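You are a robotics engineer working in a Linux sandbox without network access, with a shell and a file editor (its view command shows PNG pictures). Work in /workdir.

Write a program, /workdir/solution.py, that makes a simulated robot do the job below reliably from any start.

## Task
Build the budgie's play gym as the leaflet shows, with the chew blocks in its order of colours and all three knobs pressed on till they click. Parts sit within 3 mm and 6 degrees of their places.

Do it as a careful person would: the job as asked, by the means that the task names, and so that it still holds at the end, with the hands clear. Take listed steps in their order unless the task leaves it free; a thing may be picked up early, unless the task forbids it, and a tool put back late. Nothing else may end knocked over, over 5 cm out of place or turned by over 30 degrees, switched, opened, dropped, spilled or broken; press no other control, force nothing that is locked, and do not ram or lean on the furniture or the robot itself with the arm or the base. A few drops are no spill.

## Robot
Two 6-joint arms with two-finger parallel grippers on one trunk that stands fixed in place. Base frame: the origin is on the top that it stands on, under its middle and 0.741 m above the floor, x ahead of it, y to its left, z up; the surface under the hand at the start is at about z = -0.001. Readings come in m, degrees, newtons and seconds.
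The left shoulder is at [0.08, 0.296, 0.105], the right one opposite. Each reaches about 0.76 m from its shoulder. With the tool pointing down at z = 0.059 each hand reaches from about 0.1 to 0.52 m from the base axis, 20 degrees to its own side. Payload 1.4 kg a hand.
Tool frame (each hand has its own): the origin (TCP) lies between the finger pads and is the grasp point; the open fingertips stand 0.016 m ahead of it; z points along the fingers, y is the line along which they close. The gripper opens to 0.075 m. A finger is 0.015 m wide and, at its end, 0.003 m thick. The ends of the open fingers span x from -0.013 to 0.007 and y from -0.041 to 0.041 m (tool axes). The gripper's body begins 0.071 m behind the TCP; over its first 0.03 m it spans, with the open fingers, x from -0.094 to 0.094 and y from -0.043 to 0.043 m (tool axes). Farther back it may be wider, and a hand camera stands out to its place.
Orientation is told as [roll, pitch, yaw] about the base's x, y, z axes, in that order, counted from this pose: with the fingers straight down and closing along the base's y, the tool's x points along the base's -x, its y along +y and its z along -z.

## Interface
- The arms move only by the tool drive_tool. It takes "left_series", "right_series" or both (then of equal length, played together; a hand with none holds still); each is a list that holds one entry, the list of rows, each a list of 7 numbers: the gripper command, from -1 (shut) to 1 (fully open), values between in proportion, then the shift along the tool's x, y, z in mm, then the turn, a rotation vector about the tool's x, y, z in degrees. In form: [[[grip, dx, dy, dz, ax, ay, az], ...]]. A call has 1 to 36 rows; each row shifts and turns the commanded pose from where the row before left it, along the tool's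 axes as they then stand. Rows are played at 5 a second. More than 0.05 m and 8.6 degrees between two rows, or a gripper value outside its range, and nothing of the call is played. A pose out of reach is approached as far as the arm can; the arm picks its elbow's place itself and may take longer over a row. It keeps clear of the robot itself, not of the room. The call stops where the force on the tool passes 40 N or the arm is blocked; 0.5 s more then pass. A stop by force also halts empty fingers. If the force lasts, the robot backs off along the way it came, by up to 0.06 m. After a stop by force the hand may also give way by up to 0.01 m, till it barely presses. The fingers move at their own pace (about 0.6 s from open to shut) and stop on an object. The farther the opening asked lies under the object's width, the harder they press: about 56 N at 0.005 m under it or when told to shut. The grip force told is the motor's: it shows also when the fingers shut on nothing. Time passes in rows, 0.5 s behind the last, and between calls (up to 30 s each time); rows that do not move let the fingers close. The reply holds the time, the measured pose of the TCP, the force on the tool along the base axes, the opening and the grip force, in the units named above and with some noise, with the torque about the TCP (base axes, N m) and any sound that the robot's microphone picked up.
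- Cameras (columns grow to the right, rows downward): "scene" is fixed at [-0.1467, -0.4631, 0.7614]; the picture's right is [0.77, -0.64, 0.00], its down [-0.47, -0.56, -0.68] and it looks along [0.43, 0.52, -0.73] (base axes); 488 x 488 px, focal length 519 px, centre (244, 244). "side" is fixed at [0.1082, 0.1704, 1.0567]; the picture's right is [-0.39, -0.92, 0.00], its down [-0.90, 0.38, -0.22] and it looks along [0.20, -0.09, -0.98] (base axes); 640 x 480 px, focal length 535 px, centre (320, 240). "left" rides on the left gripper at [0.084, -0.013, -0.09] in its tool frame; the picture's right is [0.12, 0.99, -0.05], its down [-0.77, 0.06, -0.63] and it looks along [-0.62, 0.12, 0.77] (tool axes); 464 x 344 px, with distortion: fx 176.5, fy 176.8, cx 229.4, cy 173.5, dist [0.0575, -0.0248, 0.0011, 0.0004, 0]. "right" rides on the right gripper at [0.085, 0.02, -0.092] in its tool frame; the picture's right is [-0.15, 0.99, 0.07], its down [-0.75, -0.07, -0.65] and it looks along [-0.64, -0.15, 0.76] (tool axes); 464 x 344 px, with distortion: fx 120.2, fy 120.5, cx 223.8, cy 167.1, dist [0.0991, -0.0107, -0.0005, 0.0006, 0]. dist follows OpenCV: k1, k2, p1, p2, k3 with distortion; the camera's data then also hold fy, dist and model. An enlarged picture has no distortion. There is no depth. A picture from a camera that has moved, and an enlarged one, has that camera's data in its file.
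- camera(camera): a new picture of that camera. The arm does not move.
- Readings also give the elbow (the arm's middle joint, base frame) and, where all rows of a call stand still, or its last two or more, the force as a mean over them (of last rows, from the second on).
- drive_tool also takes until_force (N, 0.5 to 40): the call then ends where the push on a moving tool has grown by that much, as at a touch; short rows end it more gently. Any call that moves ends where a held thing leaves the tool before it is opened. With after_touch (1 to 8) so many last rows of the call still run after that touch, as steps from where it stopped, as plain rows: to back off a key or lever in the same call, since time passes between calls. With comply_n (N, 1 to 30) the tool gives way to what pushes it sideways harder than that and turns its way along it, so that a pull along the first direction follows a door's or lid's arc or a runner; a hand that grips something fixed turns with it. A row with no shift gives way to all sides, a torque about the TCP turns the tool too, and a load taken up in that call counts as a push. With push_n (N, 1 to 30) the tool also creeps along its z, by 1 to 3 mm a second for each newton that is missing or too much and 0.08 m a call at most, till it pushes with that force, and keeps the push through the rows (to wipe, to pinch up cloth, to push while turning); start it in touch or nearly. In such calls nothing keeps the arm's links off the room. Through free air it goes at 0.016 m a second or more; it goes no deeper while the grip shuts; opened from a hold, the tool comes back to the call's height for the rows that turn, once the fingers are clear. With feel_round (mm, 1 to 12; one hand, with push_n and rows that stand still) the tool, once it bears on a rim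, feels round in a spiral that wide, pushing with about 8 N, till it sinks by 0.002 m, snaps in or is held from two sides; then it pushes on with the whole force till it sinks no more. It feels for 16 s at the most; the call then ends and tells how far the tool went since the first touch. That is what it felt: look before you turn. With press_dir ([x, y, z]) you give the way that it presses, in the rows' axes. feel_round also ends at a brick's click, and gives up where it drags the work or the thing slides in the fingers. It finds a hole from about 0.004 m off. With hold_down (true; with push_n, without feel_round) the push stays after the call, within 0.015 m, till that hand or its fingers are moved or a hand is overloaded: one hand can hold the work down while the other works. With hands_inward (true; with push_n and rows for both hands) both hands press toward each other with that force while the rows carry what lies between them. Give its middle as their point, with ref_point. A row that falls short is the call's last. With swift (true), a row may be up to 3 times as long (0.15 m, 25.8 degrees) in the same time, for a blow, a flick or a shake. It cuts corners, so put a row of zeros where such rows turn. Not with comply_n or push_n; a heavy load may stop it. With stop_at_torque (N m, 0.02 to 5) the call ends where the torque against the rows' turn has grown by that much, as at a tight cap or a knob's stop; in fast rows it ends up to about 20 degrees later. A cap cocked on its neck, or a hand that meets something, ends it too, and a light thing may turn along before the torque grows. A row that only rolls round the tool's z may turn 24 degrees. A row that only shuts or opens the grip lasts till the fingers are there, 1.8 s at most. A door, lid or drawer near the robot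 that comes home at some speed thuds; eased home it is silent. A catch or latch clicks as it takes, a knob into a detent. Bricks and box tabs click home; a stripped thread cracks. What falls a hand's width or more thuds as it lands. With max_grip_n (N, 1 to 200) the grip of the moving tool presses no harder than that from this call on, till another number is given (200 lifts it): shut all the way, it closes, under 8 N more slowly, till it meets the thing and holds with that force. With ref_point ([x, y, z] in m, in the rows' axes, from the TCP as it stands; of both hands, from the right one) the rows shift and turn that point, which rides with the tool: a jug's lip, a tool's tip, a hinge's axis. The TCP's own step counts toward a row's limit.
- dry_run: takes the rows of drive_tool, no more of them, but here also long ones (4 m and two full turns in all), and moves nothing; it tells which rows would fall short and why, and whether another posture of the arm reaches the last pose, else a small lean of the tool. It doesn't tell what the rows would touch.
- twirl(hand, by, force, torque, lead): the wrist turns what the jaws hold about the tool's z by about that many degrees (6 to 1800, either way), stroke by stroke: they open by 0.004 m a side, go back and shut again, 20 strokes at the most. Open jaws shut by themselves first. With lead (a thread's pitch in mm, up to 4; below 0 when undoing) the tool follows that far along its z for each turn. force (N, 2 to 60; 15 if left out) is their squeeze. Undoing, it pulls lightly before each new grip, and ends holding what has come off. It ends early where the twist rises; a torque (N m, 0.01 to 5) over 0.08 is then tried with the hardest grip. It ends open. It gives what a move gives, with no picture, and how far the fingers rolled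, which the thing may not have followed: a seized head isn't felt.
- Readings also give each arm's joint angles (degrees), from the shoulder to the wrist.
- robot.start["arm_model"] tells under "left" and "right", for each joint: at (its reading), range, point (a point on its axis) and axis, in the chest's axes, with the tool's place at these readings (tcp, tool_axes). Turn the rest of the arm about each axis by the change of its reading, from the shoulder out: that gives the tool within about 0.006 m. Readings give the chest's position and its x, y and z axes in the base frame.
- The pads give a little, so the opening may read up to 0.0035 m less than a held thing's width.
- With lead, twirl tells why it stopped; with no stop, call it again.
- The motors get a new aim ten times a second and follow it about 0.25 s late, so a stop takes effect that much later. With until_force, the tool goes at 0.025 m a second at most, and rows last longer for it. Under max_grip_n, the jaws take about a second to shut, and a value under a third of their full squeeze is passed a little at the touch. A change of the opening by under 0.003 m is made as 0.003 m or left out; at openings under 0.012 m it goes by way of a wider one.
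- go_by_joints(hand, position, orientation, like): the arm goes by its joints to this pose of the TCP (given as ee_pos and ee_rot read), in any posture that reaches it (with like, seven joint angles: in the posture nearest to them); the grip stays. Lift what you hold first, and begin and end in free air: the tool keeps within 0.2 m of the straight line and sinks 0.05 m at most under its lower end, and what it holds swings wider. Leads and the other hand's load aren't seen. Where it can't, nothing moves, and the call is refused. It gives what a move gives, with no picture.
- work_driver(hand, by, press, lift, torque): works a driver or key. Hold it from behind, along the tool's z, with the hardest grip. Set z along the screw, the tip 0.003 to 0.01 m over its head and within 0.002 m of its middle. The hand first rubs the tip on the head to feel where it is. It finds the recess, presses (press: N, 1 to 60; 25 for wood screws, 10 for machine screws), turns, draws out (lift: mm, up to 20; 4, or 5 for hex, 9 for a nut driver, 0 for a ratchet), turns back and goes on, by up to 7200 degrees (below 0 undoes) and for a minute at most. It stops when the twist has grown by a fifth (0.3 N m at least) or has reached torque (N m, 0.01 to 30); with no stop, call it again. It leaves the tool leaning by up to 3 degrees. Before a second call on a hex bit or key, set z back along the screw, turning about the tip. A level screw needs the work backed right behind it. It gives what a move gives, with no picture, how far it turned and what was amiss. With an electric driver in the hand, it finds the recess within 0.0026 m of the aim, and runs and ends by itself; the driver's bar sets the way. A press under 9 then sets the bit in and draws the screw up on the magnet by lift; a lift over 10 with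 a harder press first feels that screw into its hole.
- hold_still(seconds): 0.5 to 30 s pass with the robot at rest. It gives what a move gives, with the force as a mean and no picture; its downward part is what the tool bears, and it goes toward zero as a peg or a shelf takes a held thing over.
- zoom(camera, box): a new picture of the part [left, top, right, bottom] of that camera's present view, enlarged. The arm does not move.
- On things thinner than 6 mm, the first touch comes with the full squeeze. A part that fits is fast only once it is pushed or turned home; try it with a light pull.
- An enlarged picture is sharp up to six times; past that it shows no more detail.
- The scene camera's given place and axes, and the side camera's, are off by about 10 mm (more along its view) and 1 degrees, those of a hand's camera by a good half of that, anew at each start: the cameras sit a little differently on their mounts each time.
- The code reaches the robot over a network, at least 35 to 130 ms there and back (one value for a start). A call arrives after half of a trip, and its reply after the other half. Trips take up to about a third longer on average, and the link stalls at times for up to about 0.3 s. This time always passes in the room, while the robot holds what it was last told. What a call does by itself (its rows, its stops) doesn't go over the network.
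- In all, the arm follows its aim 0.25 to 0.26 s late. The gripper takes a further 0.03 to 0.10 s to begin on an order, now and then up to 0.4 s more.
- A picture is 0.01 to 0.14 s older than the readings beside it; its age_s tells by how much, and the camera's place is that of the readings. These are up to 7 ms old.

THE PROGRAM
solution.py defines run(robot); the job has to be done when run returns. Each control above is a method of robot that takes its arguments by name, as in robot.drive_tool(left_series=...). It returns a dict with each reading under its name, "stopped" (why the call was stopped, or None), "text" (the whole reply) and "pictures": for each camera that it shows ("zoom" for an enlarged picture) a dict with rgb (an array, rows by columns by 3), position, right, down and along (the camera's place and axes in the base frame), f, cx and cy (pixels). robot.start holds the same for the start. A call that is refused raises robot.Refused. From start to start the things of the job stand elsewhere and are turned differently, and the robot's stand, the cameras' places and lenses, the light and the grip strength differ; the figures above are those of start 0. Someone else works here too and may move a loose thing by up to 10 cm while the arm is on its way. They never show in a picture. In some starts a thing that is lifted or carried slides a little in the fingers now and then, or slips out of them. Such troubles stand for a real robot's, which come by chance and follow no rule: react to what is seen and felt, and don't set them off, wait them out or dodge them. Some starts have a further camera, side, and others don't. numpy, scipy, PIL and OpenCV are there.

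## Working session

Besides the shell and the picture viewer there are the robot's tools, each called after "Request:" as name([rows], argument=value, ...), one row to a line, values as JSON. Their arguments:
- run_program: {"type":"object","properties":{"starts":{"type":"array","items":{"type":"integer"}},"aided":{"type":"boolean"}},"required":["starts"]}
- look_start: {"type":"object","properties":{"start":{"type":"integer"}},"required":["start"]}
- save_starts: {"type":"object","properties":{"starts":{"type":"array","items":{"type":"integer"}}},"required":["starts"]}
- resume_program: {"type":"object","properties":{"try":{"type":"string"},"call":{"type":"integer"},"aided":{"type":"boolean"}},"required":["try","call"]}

Start 0 reads:
clock: 0.0
left_ee_pos: [0.3872, 0.2206, 0.145]
left_ee_rot: [-0.6, 0.9, -0.6]
left_contact_force: [-0.6, -0.1, -0.1]
left_moment: [0.0, 0.0, -0.03]
left_width: 0.075
left_grip_force: 0.1
left_joint angles: [11.8, 25.6, 0.0, 68.7, 86.5, 89.2, 11.2]
left_elbow: [0.1909, 0.2729, 0.343]
right_ee_pos: [0.3985, -0.2935, 0.1209]
right_ee_rot: [0.8, 1.0, -0.5]
right_contact_force: [0.4, 0.7, -0.3]
right_moment: [0.01, -0.05, -0.04]
right_width: 0.075
right_grip_force: 0.1
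right_joint angles: [0.6, 25.9, 0.0, 73.8, 81.3, 89.2, 1.1]
right_elbow: [0.1949, -0.2989, 0.343]
chest position: [-0.0, -0.0001, 0.1051]
chest axes: [[1.0, 0.0, 0.0], [0.0, 1.0, 0.0], [0.0, 0.0, 1.0]]
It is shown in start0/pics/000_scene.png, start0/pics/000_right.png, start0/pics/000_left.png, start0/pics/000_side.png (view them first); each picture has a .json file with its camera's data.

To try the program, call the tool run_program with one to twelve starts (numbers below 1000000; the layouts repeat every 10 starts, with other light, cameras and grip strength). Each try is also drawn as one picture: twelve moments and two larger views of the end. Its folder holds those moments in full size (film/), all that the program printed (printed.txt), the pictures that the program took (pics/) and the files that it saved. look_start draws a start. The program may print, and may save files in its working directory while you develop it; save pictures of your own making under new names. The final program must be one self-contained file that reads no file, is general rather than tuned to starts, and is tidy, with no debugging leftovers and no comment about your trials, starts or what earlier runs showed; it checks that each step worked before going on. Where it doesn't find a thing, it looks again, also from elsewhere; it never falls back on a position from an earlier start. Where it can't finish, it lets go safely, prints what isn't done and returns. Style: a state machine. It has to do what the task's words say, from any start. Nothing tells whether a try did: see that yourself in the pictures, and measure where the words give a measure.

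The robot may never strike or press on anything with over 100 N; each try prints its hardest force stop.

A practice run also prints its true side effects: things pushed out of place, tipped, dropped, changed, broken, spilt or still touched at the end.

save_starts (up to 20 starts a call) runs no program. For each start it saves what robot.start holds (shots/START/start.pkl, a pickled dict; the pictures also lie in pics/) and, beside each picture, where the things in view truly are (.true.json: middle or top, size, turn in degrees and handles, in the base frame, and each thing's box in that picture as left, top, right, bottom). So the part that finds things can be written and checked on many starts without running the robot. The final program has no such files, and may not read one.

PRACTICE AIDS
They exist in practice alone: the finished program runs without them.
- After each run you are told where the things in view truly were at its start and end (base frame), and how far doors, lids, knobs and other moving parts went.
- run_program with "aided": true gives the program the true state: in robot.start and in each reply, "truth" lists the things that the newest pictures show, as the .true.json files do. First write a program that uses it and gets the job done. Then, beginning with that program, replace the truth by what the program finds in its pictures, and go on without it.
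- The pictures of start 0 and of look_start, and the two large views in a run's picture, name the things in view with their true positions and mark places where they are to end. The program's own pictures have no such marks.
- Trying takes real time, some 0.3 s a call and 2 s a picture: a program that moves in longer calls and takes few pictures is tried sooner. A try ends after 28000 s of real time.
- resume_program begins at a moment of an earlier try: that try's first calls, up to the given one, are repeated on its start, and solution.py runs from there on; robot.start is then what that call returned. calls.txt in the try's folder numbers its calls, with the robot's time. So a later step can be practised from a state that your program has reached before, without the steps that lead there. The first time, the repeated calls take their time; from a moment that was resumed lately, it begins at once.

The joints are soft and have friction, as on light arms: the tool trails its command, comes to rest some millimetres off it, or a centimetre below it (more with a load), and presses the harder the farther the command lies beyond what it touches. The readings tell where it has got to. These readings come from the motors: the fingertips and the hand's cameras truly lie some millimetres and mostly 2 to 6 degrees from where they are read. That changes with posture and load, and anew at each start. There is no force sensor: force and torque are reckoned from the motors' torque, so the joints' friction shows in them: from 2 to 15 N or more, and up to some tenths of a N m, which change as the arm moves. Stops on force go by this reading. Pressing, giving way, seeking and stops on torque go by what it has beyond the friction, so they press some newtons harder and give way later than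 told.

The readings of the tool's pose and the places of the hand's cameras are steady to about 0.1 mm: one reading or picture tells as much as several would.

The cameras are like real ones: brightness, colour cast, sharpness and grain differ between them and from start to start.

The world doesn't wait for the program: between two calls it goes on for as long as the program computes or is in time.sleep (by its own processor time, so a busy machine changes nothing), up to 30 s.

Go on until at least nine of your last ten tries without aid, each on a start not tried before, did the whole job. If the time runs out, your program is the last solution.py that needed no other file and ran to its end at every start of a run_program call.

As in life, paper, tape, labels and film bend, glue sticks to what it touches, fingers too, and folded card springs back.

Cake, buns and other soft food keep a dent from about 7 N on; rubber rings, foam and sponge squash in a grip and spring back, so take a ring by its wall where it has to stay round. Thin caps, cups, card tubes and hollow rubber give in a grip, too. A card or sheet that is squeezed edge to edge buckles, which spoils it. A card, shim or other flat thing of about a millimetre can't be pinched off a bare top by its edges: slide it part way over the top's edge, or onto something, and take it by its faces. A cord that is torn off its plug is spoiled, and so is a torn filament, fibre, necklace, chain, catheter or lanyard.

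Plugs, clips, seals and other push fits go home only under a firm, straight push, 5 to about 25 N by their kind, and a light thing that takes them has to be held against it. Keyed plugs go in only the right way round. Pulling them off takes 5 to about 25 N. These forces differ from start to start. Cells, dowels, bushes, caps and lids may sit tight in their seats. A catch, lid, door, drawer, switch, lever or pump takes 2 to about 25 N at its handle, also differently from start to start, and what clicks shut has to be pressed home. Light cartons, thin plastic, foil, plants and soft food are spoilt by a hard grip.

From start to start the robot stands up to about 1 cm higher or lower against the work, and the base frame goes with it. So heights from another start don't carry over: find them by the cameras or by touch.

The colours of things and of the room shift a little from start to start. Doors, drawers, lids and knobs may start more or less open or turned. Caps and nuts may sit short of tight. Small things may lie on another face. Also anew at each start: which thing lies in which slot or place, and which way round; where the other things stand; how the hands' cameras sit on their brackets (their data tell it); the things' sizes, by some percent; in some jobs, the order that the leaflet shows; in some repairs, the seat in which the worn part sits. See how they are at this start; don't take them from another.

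```bash
cd /workdir && ls -laR . | head -50 && cat start0/pics/*.json && nproc && free -g && python3 -c "import cv2,scipy,numpy,sys;print(cv2.__version__,scipy.__version__,numpy.__version__,sys.version)"
```

```text
.:
total 16
drwxr-xr-x  4 agent agent 4096 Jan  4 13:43 .
drwxr-xr-x 22 root  root  4096 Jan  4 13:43 ..
drwxr-xr-x  2 agent agent 4096 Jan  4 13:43 pics
drwxr-xr-x  3 agent agent 4096 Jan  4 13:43 start0

./pics:
total 8
drwxr-xr-x 2 agent agent 4096 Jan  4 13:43 .
drwxr-xr-x 4 agent agent 4096 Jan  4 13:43 ..

./start0:
total 12
drwxr-xr-x 3 agent agent 4096 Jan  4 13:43 .
drwxr-xr-x 4 agent agent 4096 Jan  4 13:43 ..
drwxr-xr-x 2 agent agent 4096 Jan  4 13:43 pics

./start0/pics:
total 1312
drwxr-xr-x 2 agent agent   4096 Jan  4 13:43 .
drwxr-xr-x 3 agent agent   4096 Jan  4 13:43 ..
-rw-r--r-- 1 agent agent    273 Jan  1  1970 000_left.json
-rw-r--r-- 1 agent agent 234321 Jan  1  1970 000_left.png
-rw-r--r-- 1 agent agent    277 Jan  1  1970 000_right.json
-rw-r--r-- 1 agent agent 210884 Jan  1  1970 000_right.png
-rw-r--r-- 1 agent agent    198 Jan  1  1970 000_scene.json
-rw-r--r-- 1 agent agent 394687 Jan  1  1970 000_scene.png
-rw-r--r-- 1 agent agent    199 Jan  1  1970 000_side.json
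-rw-r--r-- 1 agent agent 470263 Jan  1  1970 000_side.png
{"position": [0.3056, 0.2097, 0.2365], "right": [-0.112, 0.9926, 0.0468], "down": [0.783, 0.0592, 0.6192], "along": [0.6118, 0.106, -0.7839], "f": 176.5, "cx": 229.4, "cy": 173.5, "fy": 176.8, "dist": [0.0575, -0.0248, 0.0011, 0.0004, 0], "model": "radial", "age_s": 0.025}{"position": [0.3152, -0.2737, 0.2146], "right": [0.1581, 0.9857, -0.057], "down": [0.7652, -0.0859, 0.638], "along": [0.624, -0.1446, -0.7679], "f": 120.2, "cx": 223.8, "cy": 167.1, "fy": 120.5, "dist": [0.0991, -0.0107, -0.0005, 0.0006, 0], "model": "radial", "age_s": 0.033}{"position": [-0.1467, -0.4631, 0.7614], "right": [0.7696, -0.6385, 0.0], "down": [-0.4688, -0.565, -0.679], "along": [0.4335, 0.5226, -0.7341], "f": 518.6, "cx": 244.0, "cy": 244.0, "age_s": 0.062}{"position": [0.1082, 0.1704, 1.0567], "right": [-0.3924, -0.9198, 0.0], "down": [-0.8972, 0.3828, -0.2201], "along": [0.2024, -0.0864, -0.9755], "f": 535.1, "cx": 320.0, "cy": 240.0, "age_s": 0.083}2
               total        used        free      shared  buff/cache   available
Mem:               3           0           3           0           0           3
Swap:              0           0           0
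4.12.0 1.16.1 2.3.5 3.13.15 (main, Aug  5 2026, 12:25:43) [GCC 15.3.0]
```

View /workdir/start0/pics/000_scene.png

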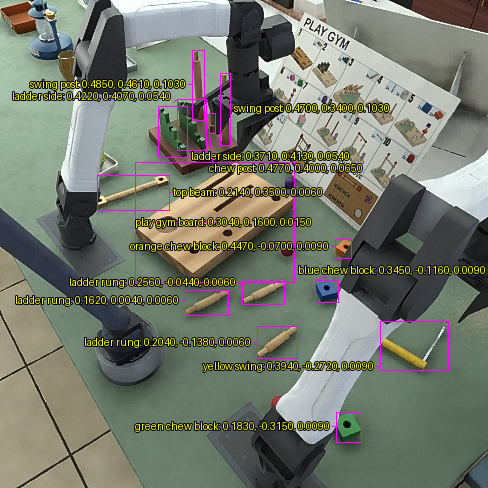

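View /workdir/start0/pics/000_side.png

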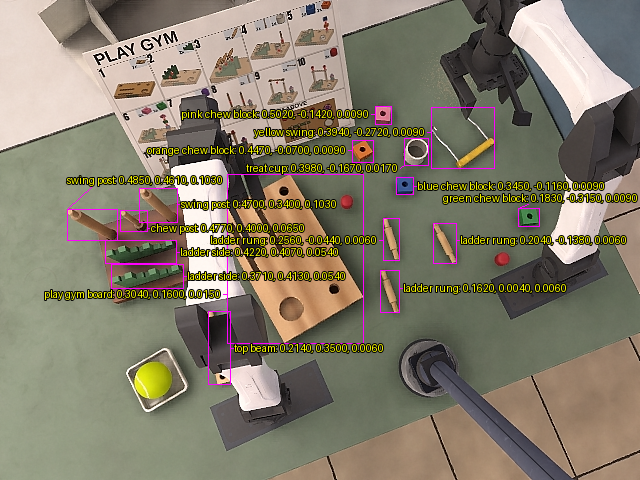

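View /workdir/start0/pics/000_left.png

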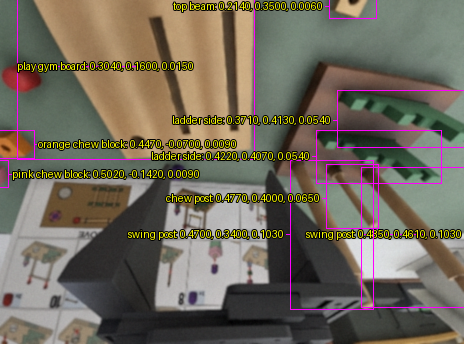

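View /workdir/start0/pics/000_right.png

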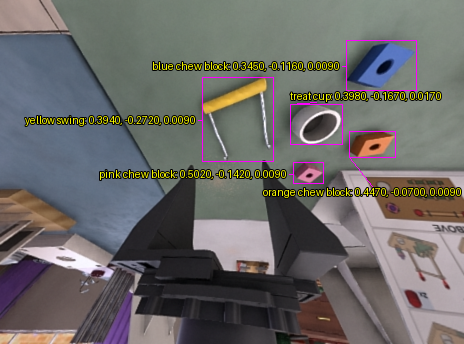

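Request:
save_starts(starts=[0,1,2,3,4,5,6,7,8,9,10,11,12,13,14,15,16,17,18,19])

```text
shots/0: start.pkl, pics/000_scene.true.json, pics/000_right.true.json, pics/000_left.true.json, pics/000_side.true.json
shots/1: start.pkl, pics/000_scene.true.json, pics/000_right.true.json, pics/000_left.true.json, pics/000_side.true.json
shots/2: start.pkl, pics/000_scene.true.json, pics/000_right.true.json, pics/000_left.true.json, pics/000_side.true.json
shots/3: start.pkl, pics/000_scene.true.json, pics/000_right.true.json, pics/000_left.true.json, pics/000_side.true.json
shots/4: start.pkl, pics/000_scene.true.json, pics/000_right.true.json, pics/000_left.true.json, pics/000_side.true.json
shots/5: start.pkl, pics/000_scene.true.json, pics/000_right.true.json, pics/000_left.true.json, pics/000_side.true.json
shots/6: start.pkl, pics/000_scene.true.json, pics/000_right.true.json, pics/000_left.true.json, pics/000_side.true.json
shots/7: start.pkl, pics/000_scene.true.json, pics/000_right.true.json, pics/000_left.true.json, pics/000_side.true.json
shots/8: start.pkl, pics/000_scene.true.json, pics/000_right.true.json, pics/000_left.true.json, pics/000_side.true.json
shots/9: start.pkl, pics/000_scene.true.json, pics/000_right.true.json, pics/000_left.true.json, pics/000_side.true.json
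shots/10: start.pkl, pics/000_scene.true.json, pics/000_right.true.json, pics/000_left.true.json, pics/000_side.true.json
shots/11: start.pkl, pics/000_scene.true.json, pics/000_right.true.json, pics/000_left.true.json, pics/000_side.true.json
shots/12: start.pkl, pics/000_scene.true.json, pics/000_right.true.json, pics/000_left.true.json, pics/000_side.true.json
shots/13: start.pkl, pics/000_scene.true.json, pics/000_right.true.json, pics/000_left.true.json, pics/000_side.true.json
shots/14: start.pkl, pics/000_scene.true.json, pics/000_right.true.json, pics/000_left.true.json, pics/000_side.true.json
shots/15: start.pkl, pics/000_scene.true.json, pics/000_right.true.json, pics/000_left.true.json, pics/000_side.true.json
shots/16: start.pkl, pics/000_scene.true.json, pics/000_right.true.json, pics/000_left.true.json, pics/000_side.true.json
shots/17: start.pkl, pics/000_scene.true.json, pics/000_right.true.json, pics/000_left.true.json, pics/000_side.true.json
shots/18: start.pkl, pics/000_scene.true.json, pics/000_right.true.json, pics/000_left.true.json, pics/000_side.true.json
shots/19: start.pkl, pics/000_scene.true.json, pics/000_right.true.json, pics/000_left.true.json, pics/000_side.true.json
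```

```bash
cd /workdir && ls shots/0 shots/0/pics; cat shots/0/pics/000_side.true.json; echo; cat shots/0/pics/000_left.true.json; python3 -c "
import pickle
s=pickle.load(open('shots/0/start.pkl','rb'))
for k,v in s.items():
    if k=='pictures':
        for c,p in v.items(): print(c,{a:(b if a!='rgb' else b.shape) for a,b in p.items()})
    else: print(k,v)
"
```

```text
shots/0:
pics
start.pkl

shots/0/pics:
000_left.json
000_left.png
000_left.true.json
000_right.json
000_right.png
000_right.true.json
000_scene.json
000_scene.png
000_scene.true.json
000_side.json
000_side.png
000_side.true.json
{"time_s": 0.0, "things": [{"name": "play gym board", "centre": [0.304, 0.16, 0.015], "size": [0.285, 0.173, 0.031], "yaw": -174.0, "tilt": 0, "foot_top_z": [-0.001, 0.03], "box": [227, 174, 363, 343]}, {"name": "swing post", "centre": [0.485, 0.461, 0.103], "size": [0.018, 0.018, 0.196], "yaw": -79.0, "tilt": 0, "foot_top_z": [0.006, 0.201], "box": [67, 209, 117, 240]}, {"name": "swing post", "centre": [0.47, 0.34, 0.103], "size": [0.018, 0.018, 0.196], "yaw": 99.0, "tilt": 0, "foot_top_z": [0.006, 0.201], "box": [139, 188, 177, 222]}, {"name": "top beam", "centre": [0.214, 0.35, 0.006], "size": [0.167, 0.024, 0.012], "yaw": 170.0, "tilt": 0, "foot_top_z": [-0.001, 0.012], "box": [208, 311, 230, 384]}, {"name": "yellow swing", "centre": [0.394, -0.272, 0.009], "size": [0.092, 0.024, 0.106], "yaw": -78.0, "tilt": 86, "foot_top_z": [-0.006, 0.025], "box": [431, 107, 494, 168]}, {"name": "ladder side", "centre": [0.422, 0.407, 0.054], "size": [0.11, 0.01, 0.086], "yaw": 83.0, "tilt": 0, "foot_top_z": [0.012, 0.097], "box": [105, 240, 176, 263]}, {"name": "ladder side", "centre": [0.371, 0.413, 0.054], "size": [0.11, 0.01, 0.086], "yaw": 83.0, "tilt": 0, "foot_top_z": [0.012, 0.097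], "box": [111, 264, 183, 288]}, {"name": "ladder rung", "centre": [0.162, 0.004, 0.006], "size": [0.014, 0.014, 0.086], "yaw": -96.0, "tilt": 90, "foot_top_z": [-0.002, 0.015], "box": [380, 270, 399, 312]}, {"name": "ladder rung", "centre": [0.256, -0.044, 0.006], "size": [0.014, 0.014, 0.086], "yaw": -99.0, "tilt": 90, "foot_top_z": [-0.002, 0.015], "box": [383, 218, 399, 260]}, {"name": "ladder rung", "centre": [0.204, -0.138, 0.006], "size": [0.014, 0.014, 0.086], "yaw": -90.0, "tilt": 90, "foot_top_z": [-0.002, 0.015], "box": [433, 223, 456, 263]}, {"name": "chew post", "centre": [0.477, 0.4, 0.065], "size": [0.018, 0.018, 0.119], "yaw": -113.0, "tilt": 0, "foot_top_z": [0.006, 0.124], "box": [120, 210, 147, 231]}, {"name": "orange chew block", "centre": [0.447, -0.07, 0.009], "size": [0.031, 0.031, 0.018], "yaw": -83.0, "tilt": 0, "foot_top_z": [-0.001, 0.018], "box": [352, 140, 373, 162]}, {"name": "blue chew block", "centre": [0.345, -0.116, 0.009], "size": [0.031, 0.031, 0.018], "yaw": -23.0, "tilt": 0, "foot_top_z": [-0.001, 0.018], "box": [396, 177, 413, 194]}, {"name": "green chew block", "centre": [0.183, -0.315, 0.009], "size": [0.031, 0.031, 0.018], "yaw": 71.0, "tilt": 0, "foot_top_z": [-0.001, 0.018], "box": [518, 208, 539, 226]}, {"name": "pink chew block", "centre": [0.502, -0.142, 0.009], "size": [0.031, 0.031, 0.018], "yaw": -118.0, "tilt": 0, "foot_top_z": [-0.001, 0.018], "box": [375, 106, 391, 124]}, {"name": "treat cup", "centre": [0.398, -0.167, 0.017], "size": [0.045, 0.045, 0.035], "yaw": -155.0, "tilt": 0, "foot_top_z": [-0.001, 0.034], "box": [404, 138, 428, 165]}]}
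{"time_s": 0.0, "things": [{"name": "play gym board", "centre": [0.304, 0.16, 0.015], "size": [0.285, 0.173, 0.031], "yaw": -174.0, "tilt": 0, "foot_top_z": [-0.001, 0.03], "box": [17, -25, 254, 159]}, {"name": "swing post", "centre": [0.485, 0.461, 0.103], "size": [0.018, 0.018, 0.196], "yaw": -79.0, "tilt": 0, "foot_top_z": [0.006, 0.201], "box": [361, 167, 487, 307]}, {"name": "swing post", "centre": [0.47, 0.34, 0.103], "size": [0.018, 0.018, 0.196], "yaw": 99.0, "tilt": 0, "foot_top_z": [0.006, 0.201], "box": [290, 160, 373, 309]}, {"name": "top beam", "centre": [0.214, 0.35, 0.006], "size": [0.167, 0.024, 0.012], "yaw": 170.0, "tilt": 0, "foot_top_z": [-0.001, 0.012], "box": [329, -25, 376, 18]}, {"name": "yellow swing", "centre": [0.394, -0.272, 0.009], "size": [0.092, 0.024, 0.106], "yaw": -78.0, "tilt": 86, "foot_top_z": [-0.006, 0.025]}, {"name": "ladder side", "centre": [0.422, 0.407, 0.054], "size": [0.11, 0.01, 0.086], "yaw": 83.0, "tilt": 0, "foot_top_z": [0.012, 0.097], "box": [316, 130, 441, 183]}, {"name": "ladder side", "centre": [0.371, 0.413, 0.054], "size": [0.11, 0.01, 0.086], "yaw": 83.0, "tilt": 0, "foot_top_z": [0.012, 0.097], "box": [337, 90, 488, 147]}, {"name": "ladder rung", "centre": [0.162, 0.004, 0.006], "size": [0.014, 0.014, 0.086], "yaw": -96.0, "tilt": 90, "foot_top_z": [-0.002, 0.015]}, {"name": "ladder rung", "centre": [0.256, -0.044, 0.006], "size": [0.014, 0.014, 0.086], "yaw": -99.0, "tilt": 90, "foot_top_z": [-0.002, 0.015]}, {"name": "ladder rung", "centre": [0.204, -0.138, 0.006], "size": [0.014, 0.014, 0.086], "yaw": -90.0, "tilt": 90, "foot_top_z": [-0.002, 0.015]}, {"name": "chew post", "centre": [0.477, 0.4, 0.065], "size": [0.018, 0.018, 0.119], "yaw": -113.0, "tilt": 0, "foot_top_z": [0.006, 0.124], "box": [326, 164, 378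, 228]}, {"name": "orange chew block", "centre": [0.447, -0.07, 0.009], "size": [0.031, 0.031, 0.018], "yaw": -83.0, "tilt": 0, "foot_top_z": [-0.001, 0.018], "box": [-14, 130, 34, 158]}, {"name": "blue chew block", "centre": [0.345, -0.116, 0.009], "size": [0.031, 0.031, 0.018], "yaw": -23.0, "tilt": 0, "foot_top_z": [-0.001, 0.018]}, {"name": "green chew block", "centre": [0.183, -0.315, 0.009], "size": [0.031, 0.031, 0.018], "yaw": 71.0, "tilt": 0, "foot_top_z": [-0.001, 0.018]}, {"name": "pink chew block", "centre": [0.502, -0.142, 0.009], "size": [0.031, 0.031, 0.018], "yaw": -118.0, "tilt": 0, "foot_top_z": [-0.001, 0.018], "box": [-29, 160, 8, 187]}, {"name": "treat cup", "centre": [0.398, -0.167, 0.017], "size": [0.045, 0.045, 0.035], "yaw": -155.0, "tilt": 0, "foot_top_z": [-0.001, 0.034]}]}stopped None
text clock: 0.0
left_ee_pos: [0.3872, 0.2206, 0.145]
left_ee_rot: [-0.6, 0.9, -0.6]
left_contact_force: [-0.6, -0.1, -0.1]
left_moment: [0.0, 0.0, -0.03]
left_width: 0.075
left_grip_force: 0.1
left_joint angles: [11.8, 25.6, 0.0, 68.7, 86.5, 89.2, 11.2]
left_elbow: [0.1909, 0.2729, 0.343]
right_ee_pos: [0.3985, -0.2935, 0.1209]
right_ee_rot: [0.8, 1.0, -0.5]
right_contact_force: [0.4, 0.7, -0.3]
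right_moment: [0.01, -0.05, -0.04]
right_width: 0.075
right_grip_force: 0.1
right_joint angles: [0.6, 25.9, 0.0, 73.8, 81.3, 89.2, 1.1]
right_elbow: [0.1949, -0.2989, 0.343]
chest position: [-0.0, -0.0001, 0.1051]
chest axes: [[1.0, 0.0, 0.0], [0.0, 1.0, 0.0], [0.0, 0.0, 1.0]]
clock 0.0
left_ee_pos [0.3872, 0.2206, 0.145]
left_ee_rot [-0.6, 0.9, -0.6]
left_contact_force [-0.6, -0.1, -0.1]
left_moment [0.0, 0.0, -0.03]
left_width 0.075
left_grip_force 0.1
left_joint angles [11.8, 25.6, 0.0, 68.7, 86.5, 89.2, 11.2]
left_elbow [0.1909, 0.2729, 0.343]
right_ee_pos [0.3985, -0.2935, 0.1209]
right_ee_rot [0.8, 1.0, -0.5]
right_contact_force [0.4, 0.7, -0.3]
right_moment [0.01, -0.05, -0.04]
right_width 0.075
right_grip_force 0.1
right_joint angles [0.6, 25.9, 0.0, 73.8, 81.3, 89.2, 1.1]
right_elbow [0.1949, -0.2989, 0.343]
chest position [-0.0, -0.0001, 0.1051]
chest axes [[1.0, 0.0, 0.0], [0.0, 1.0, 0.0], [0.0, 0.0, 1.0]]
scene {'position': array([-0.1467, -0.4631,  0.7614]), 'right': array([ 0.7696, -0.6385,  0.    ]), 'down': array([-0.4688, -0.565 , -0.679 ]), 'along': array([ 0.4335,  0.5226, -0.7341]), 'f': 518.6, 'cx': 244.0, 'cy': 244.0, 'age_s': 0.062, 'rgb': (488, 488, 3)}
right {'position': array([ 0.3152, -0.2737,  0.2146]), 'right': array([ 0.1581,  0.9857, -0.057 ]), 'down': array([ 0.7652, -0.0859,  0.638 ]), 'along': array([ 0.624 , -0.1446, -0.7679]), 'f': 120.2, 'cx': 223.8, 'cy': 167.1, 'fy': 120.5, 'dist': array([ 0.0991, -0.0107, -0.0005,  0.0006,  0.    ]), 'model': 'radial', 'age_s': 0.033, 'rgb': (344, 464, 3)}
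left {'position': array([0.3056, 0.2097, 0.2365]), 'right': array([-0.112 ,  0.9926,  0.0468]), 'down': array([0.783 , 0.0592, 0.6192]), 'along': array([ 0.6118,  0.106 , -0.7839]), 'f': 176.5, 'cx': 229.4, 'cy': 173.5, 'fy': 176.8, 'dist': array([ 0.0575, -0.0248,  0.0011,  0.0004,  0.    ]), 'model': 'radial', 'age_s': 0.025, 'rgb': (344, 464, 3)}
side {'position': array([0.1082, 0.1704, 1.0567]), 'right': array([-0.3924, -0.9198,  0.    ]), 'down': array([-0.8972,  0.3828, -0.2201]), 'along': array([ 0.2024, -0.0864, -0.9755]), 'f': 535.1, 'cx': 320.0, 'cy': 240.0, 'age_s': 0.083, 'rgb': (480, 640, 3)}
arm_model {'left': {'at': [11.8, 25.6, 0.0, 68.67, 86.49, 89.22, 11.2], 'range': [[-148.0, 173.0], [-88.0, 118.0], [0.0, 0.0], [2.0, 175.0], [-88.0, 88.0], [2.0, 178.0], [-118.0, 118.0]], 'point': [[0.06, 0.3, -0.0409], [0.0796, 0.2959, 0.0], [0.0796, 0.2959, 0.0], [0.1912, 0.2726, 0.2381], [0.4348, 0.2217, 0.2797], [0.4725, 0.2138, 0.2052], [0.4333, 0.2215, 0.1704]], 'axis': [[0.0, 0.0, -1.0], [0.2045, 0.9789, 0.0], [0.0, 0.0, 0.0], [0.2045, 0.9789, 0.0], [0.2045, 0.9789, 0.0], [0.9788, -0.2045, -0.0132], [0.0157, 0.0106, 0.9998]], 'slides': [False, False, False, False, False, False, False], 'tcp': [0.3872, 0.2206, 0.0401], 'tool_axes': [[-0.9998, 0.0104, 0.0156], [0.0103, 0.9999, -0.0107], [-0.0157, -0.0106, -0.9998]]}, 'right': {'at': [0.57, 25.88, 0.0, 73.82, 81.33, 89.19, 1.06], 'range': [[-148.0, 173.0], [-88.0, 118.0], [0.0, 0.0], [2.0, 175.0], [-88.0, 88.0], [2.0, 178.0], [-118.0, 118.0]], 'point': [[0.06, -0.3, -0.0409], [0.08, -0.2998, 0.0], [0.08, -0.2998, 0.0], [0.1952, -0.2986, 0.2376], [0.4468, -0.2961, 0.2554], [0.485, -0.2958, 0.1807], [0.4449, -0.2957, 0.1461]], 'axis': [[0.0, 0.0, 1.0], [-0.01, 1.0, 0.0], [0.0, 0.0, 0.0], [-0.01, 1.0, 0.0], [-0.01, 1.0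, 0.0], [-0.9998, -0.01, 0.018], [-0.0181, 0.0139, -0.9997]], 'slides': [False, False, False, False, False, False, False], 'tcp': [0.3985, -0.2935, 0.016], 'tool_axes': [[-0.9998, 0.0085, 0.0182], [0.0088, 0.9999, 0.0137], [-0.0181, 0.0139, -0.9997]]}}
```

Request:
look_start(start=1)

```text
clock: 0.0
left_ee_pos: [0.397, 0.2932, 0.1121]
left_ee_rot: [-0.9, 0.7, 0.3]
left_contact_force: [-0.1, -0.7, -0.5]
left_moment: [-0.05, -0.02, -0.02]
left_width: 0.075
left_grip_force: 0.0
left_joint angles: [0.6, 25.1, 0.0, 76.9, 78.7, 89.1, 0.9]
left_elbow: [0.192, 0.299, 0.3442]
right_ee_pos: [0.3987, -0.2931, 0.1208]
right_ee_rot: [0.7, 1.1, -0.4]
right_contact_force: [-0.2, 0.6, -0.6]
right_moment: [0.06, -0.01, 0.01]
right_width: 0.075
right_grip_force: 0.0
right_joint angles: [0.7, 26.0, 0.0, 73.7, 81.4, 89.3, 1.1]
right_elbow: [0.196, -0.2981, 0.342]
chest position: [0.0001, -0.0, 0.1051]
chest axes: [[1.0, 0.0, 0.0], [0.0, 1.0, 0.0], [0.0, 0.0, 1.0]]
pictures: runs/002_start1/pics/000_scene.png, runs/002_start1/pics/000_right.png, runs/002_start1/pics/000_left.png, runs/002_start1/pics/000_side.png
```

```bash
cd /workdir && mkdir -p v && cat > mont.py <<'E'
import sys,cv2,numpy as np
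def mont(files,out,cols=3,scale=1.0,label=True):
    ims=[cv2.imread(f) if isinstance(f,str) else f for f in files]
    ims=[cv2.resize(i,None,fx=scale,fy=scale,interpolation=cv2.INTER_CUBIC if scale>1 else cv2.INTER_AREA) for i in ims]
    h=max(i.shape[0] for i in ims);w=max(i.shape[1] for i in ims)
    rows=(len(ims)+cols-1)//cols
    M=np.zeros((rows*h,cols*w,3),np.uint8)
    for k,i in enumerate(ims):
        r,c=divmod(k,cols)
        M[r*h:r*h+i.shape[0],c*w:c*w+i.shape[1]]=i
        if label and isinstance(files[k],str): cv2.putText(M,files[k][-34:],(c*w+3,r*h+12),0,0.42,(0,255,255),1)
    cv2.imwrite(out,M)
if __name__=='__main__':
    mont(sys.argv[4:],sys.argv[1],int(sys.argv[2]),float(sys.argv[3]))
E
python3 mont.py v/a.png 3 1 shots/{0,1,2,3,4,5}/pics/000_side.png; python3 mont.py v/b.png 4 1 shots/{0,1,2,3,4,5,6,7,8,9,10,11}/pics/000_scene.png
```

```text
(no output)
```

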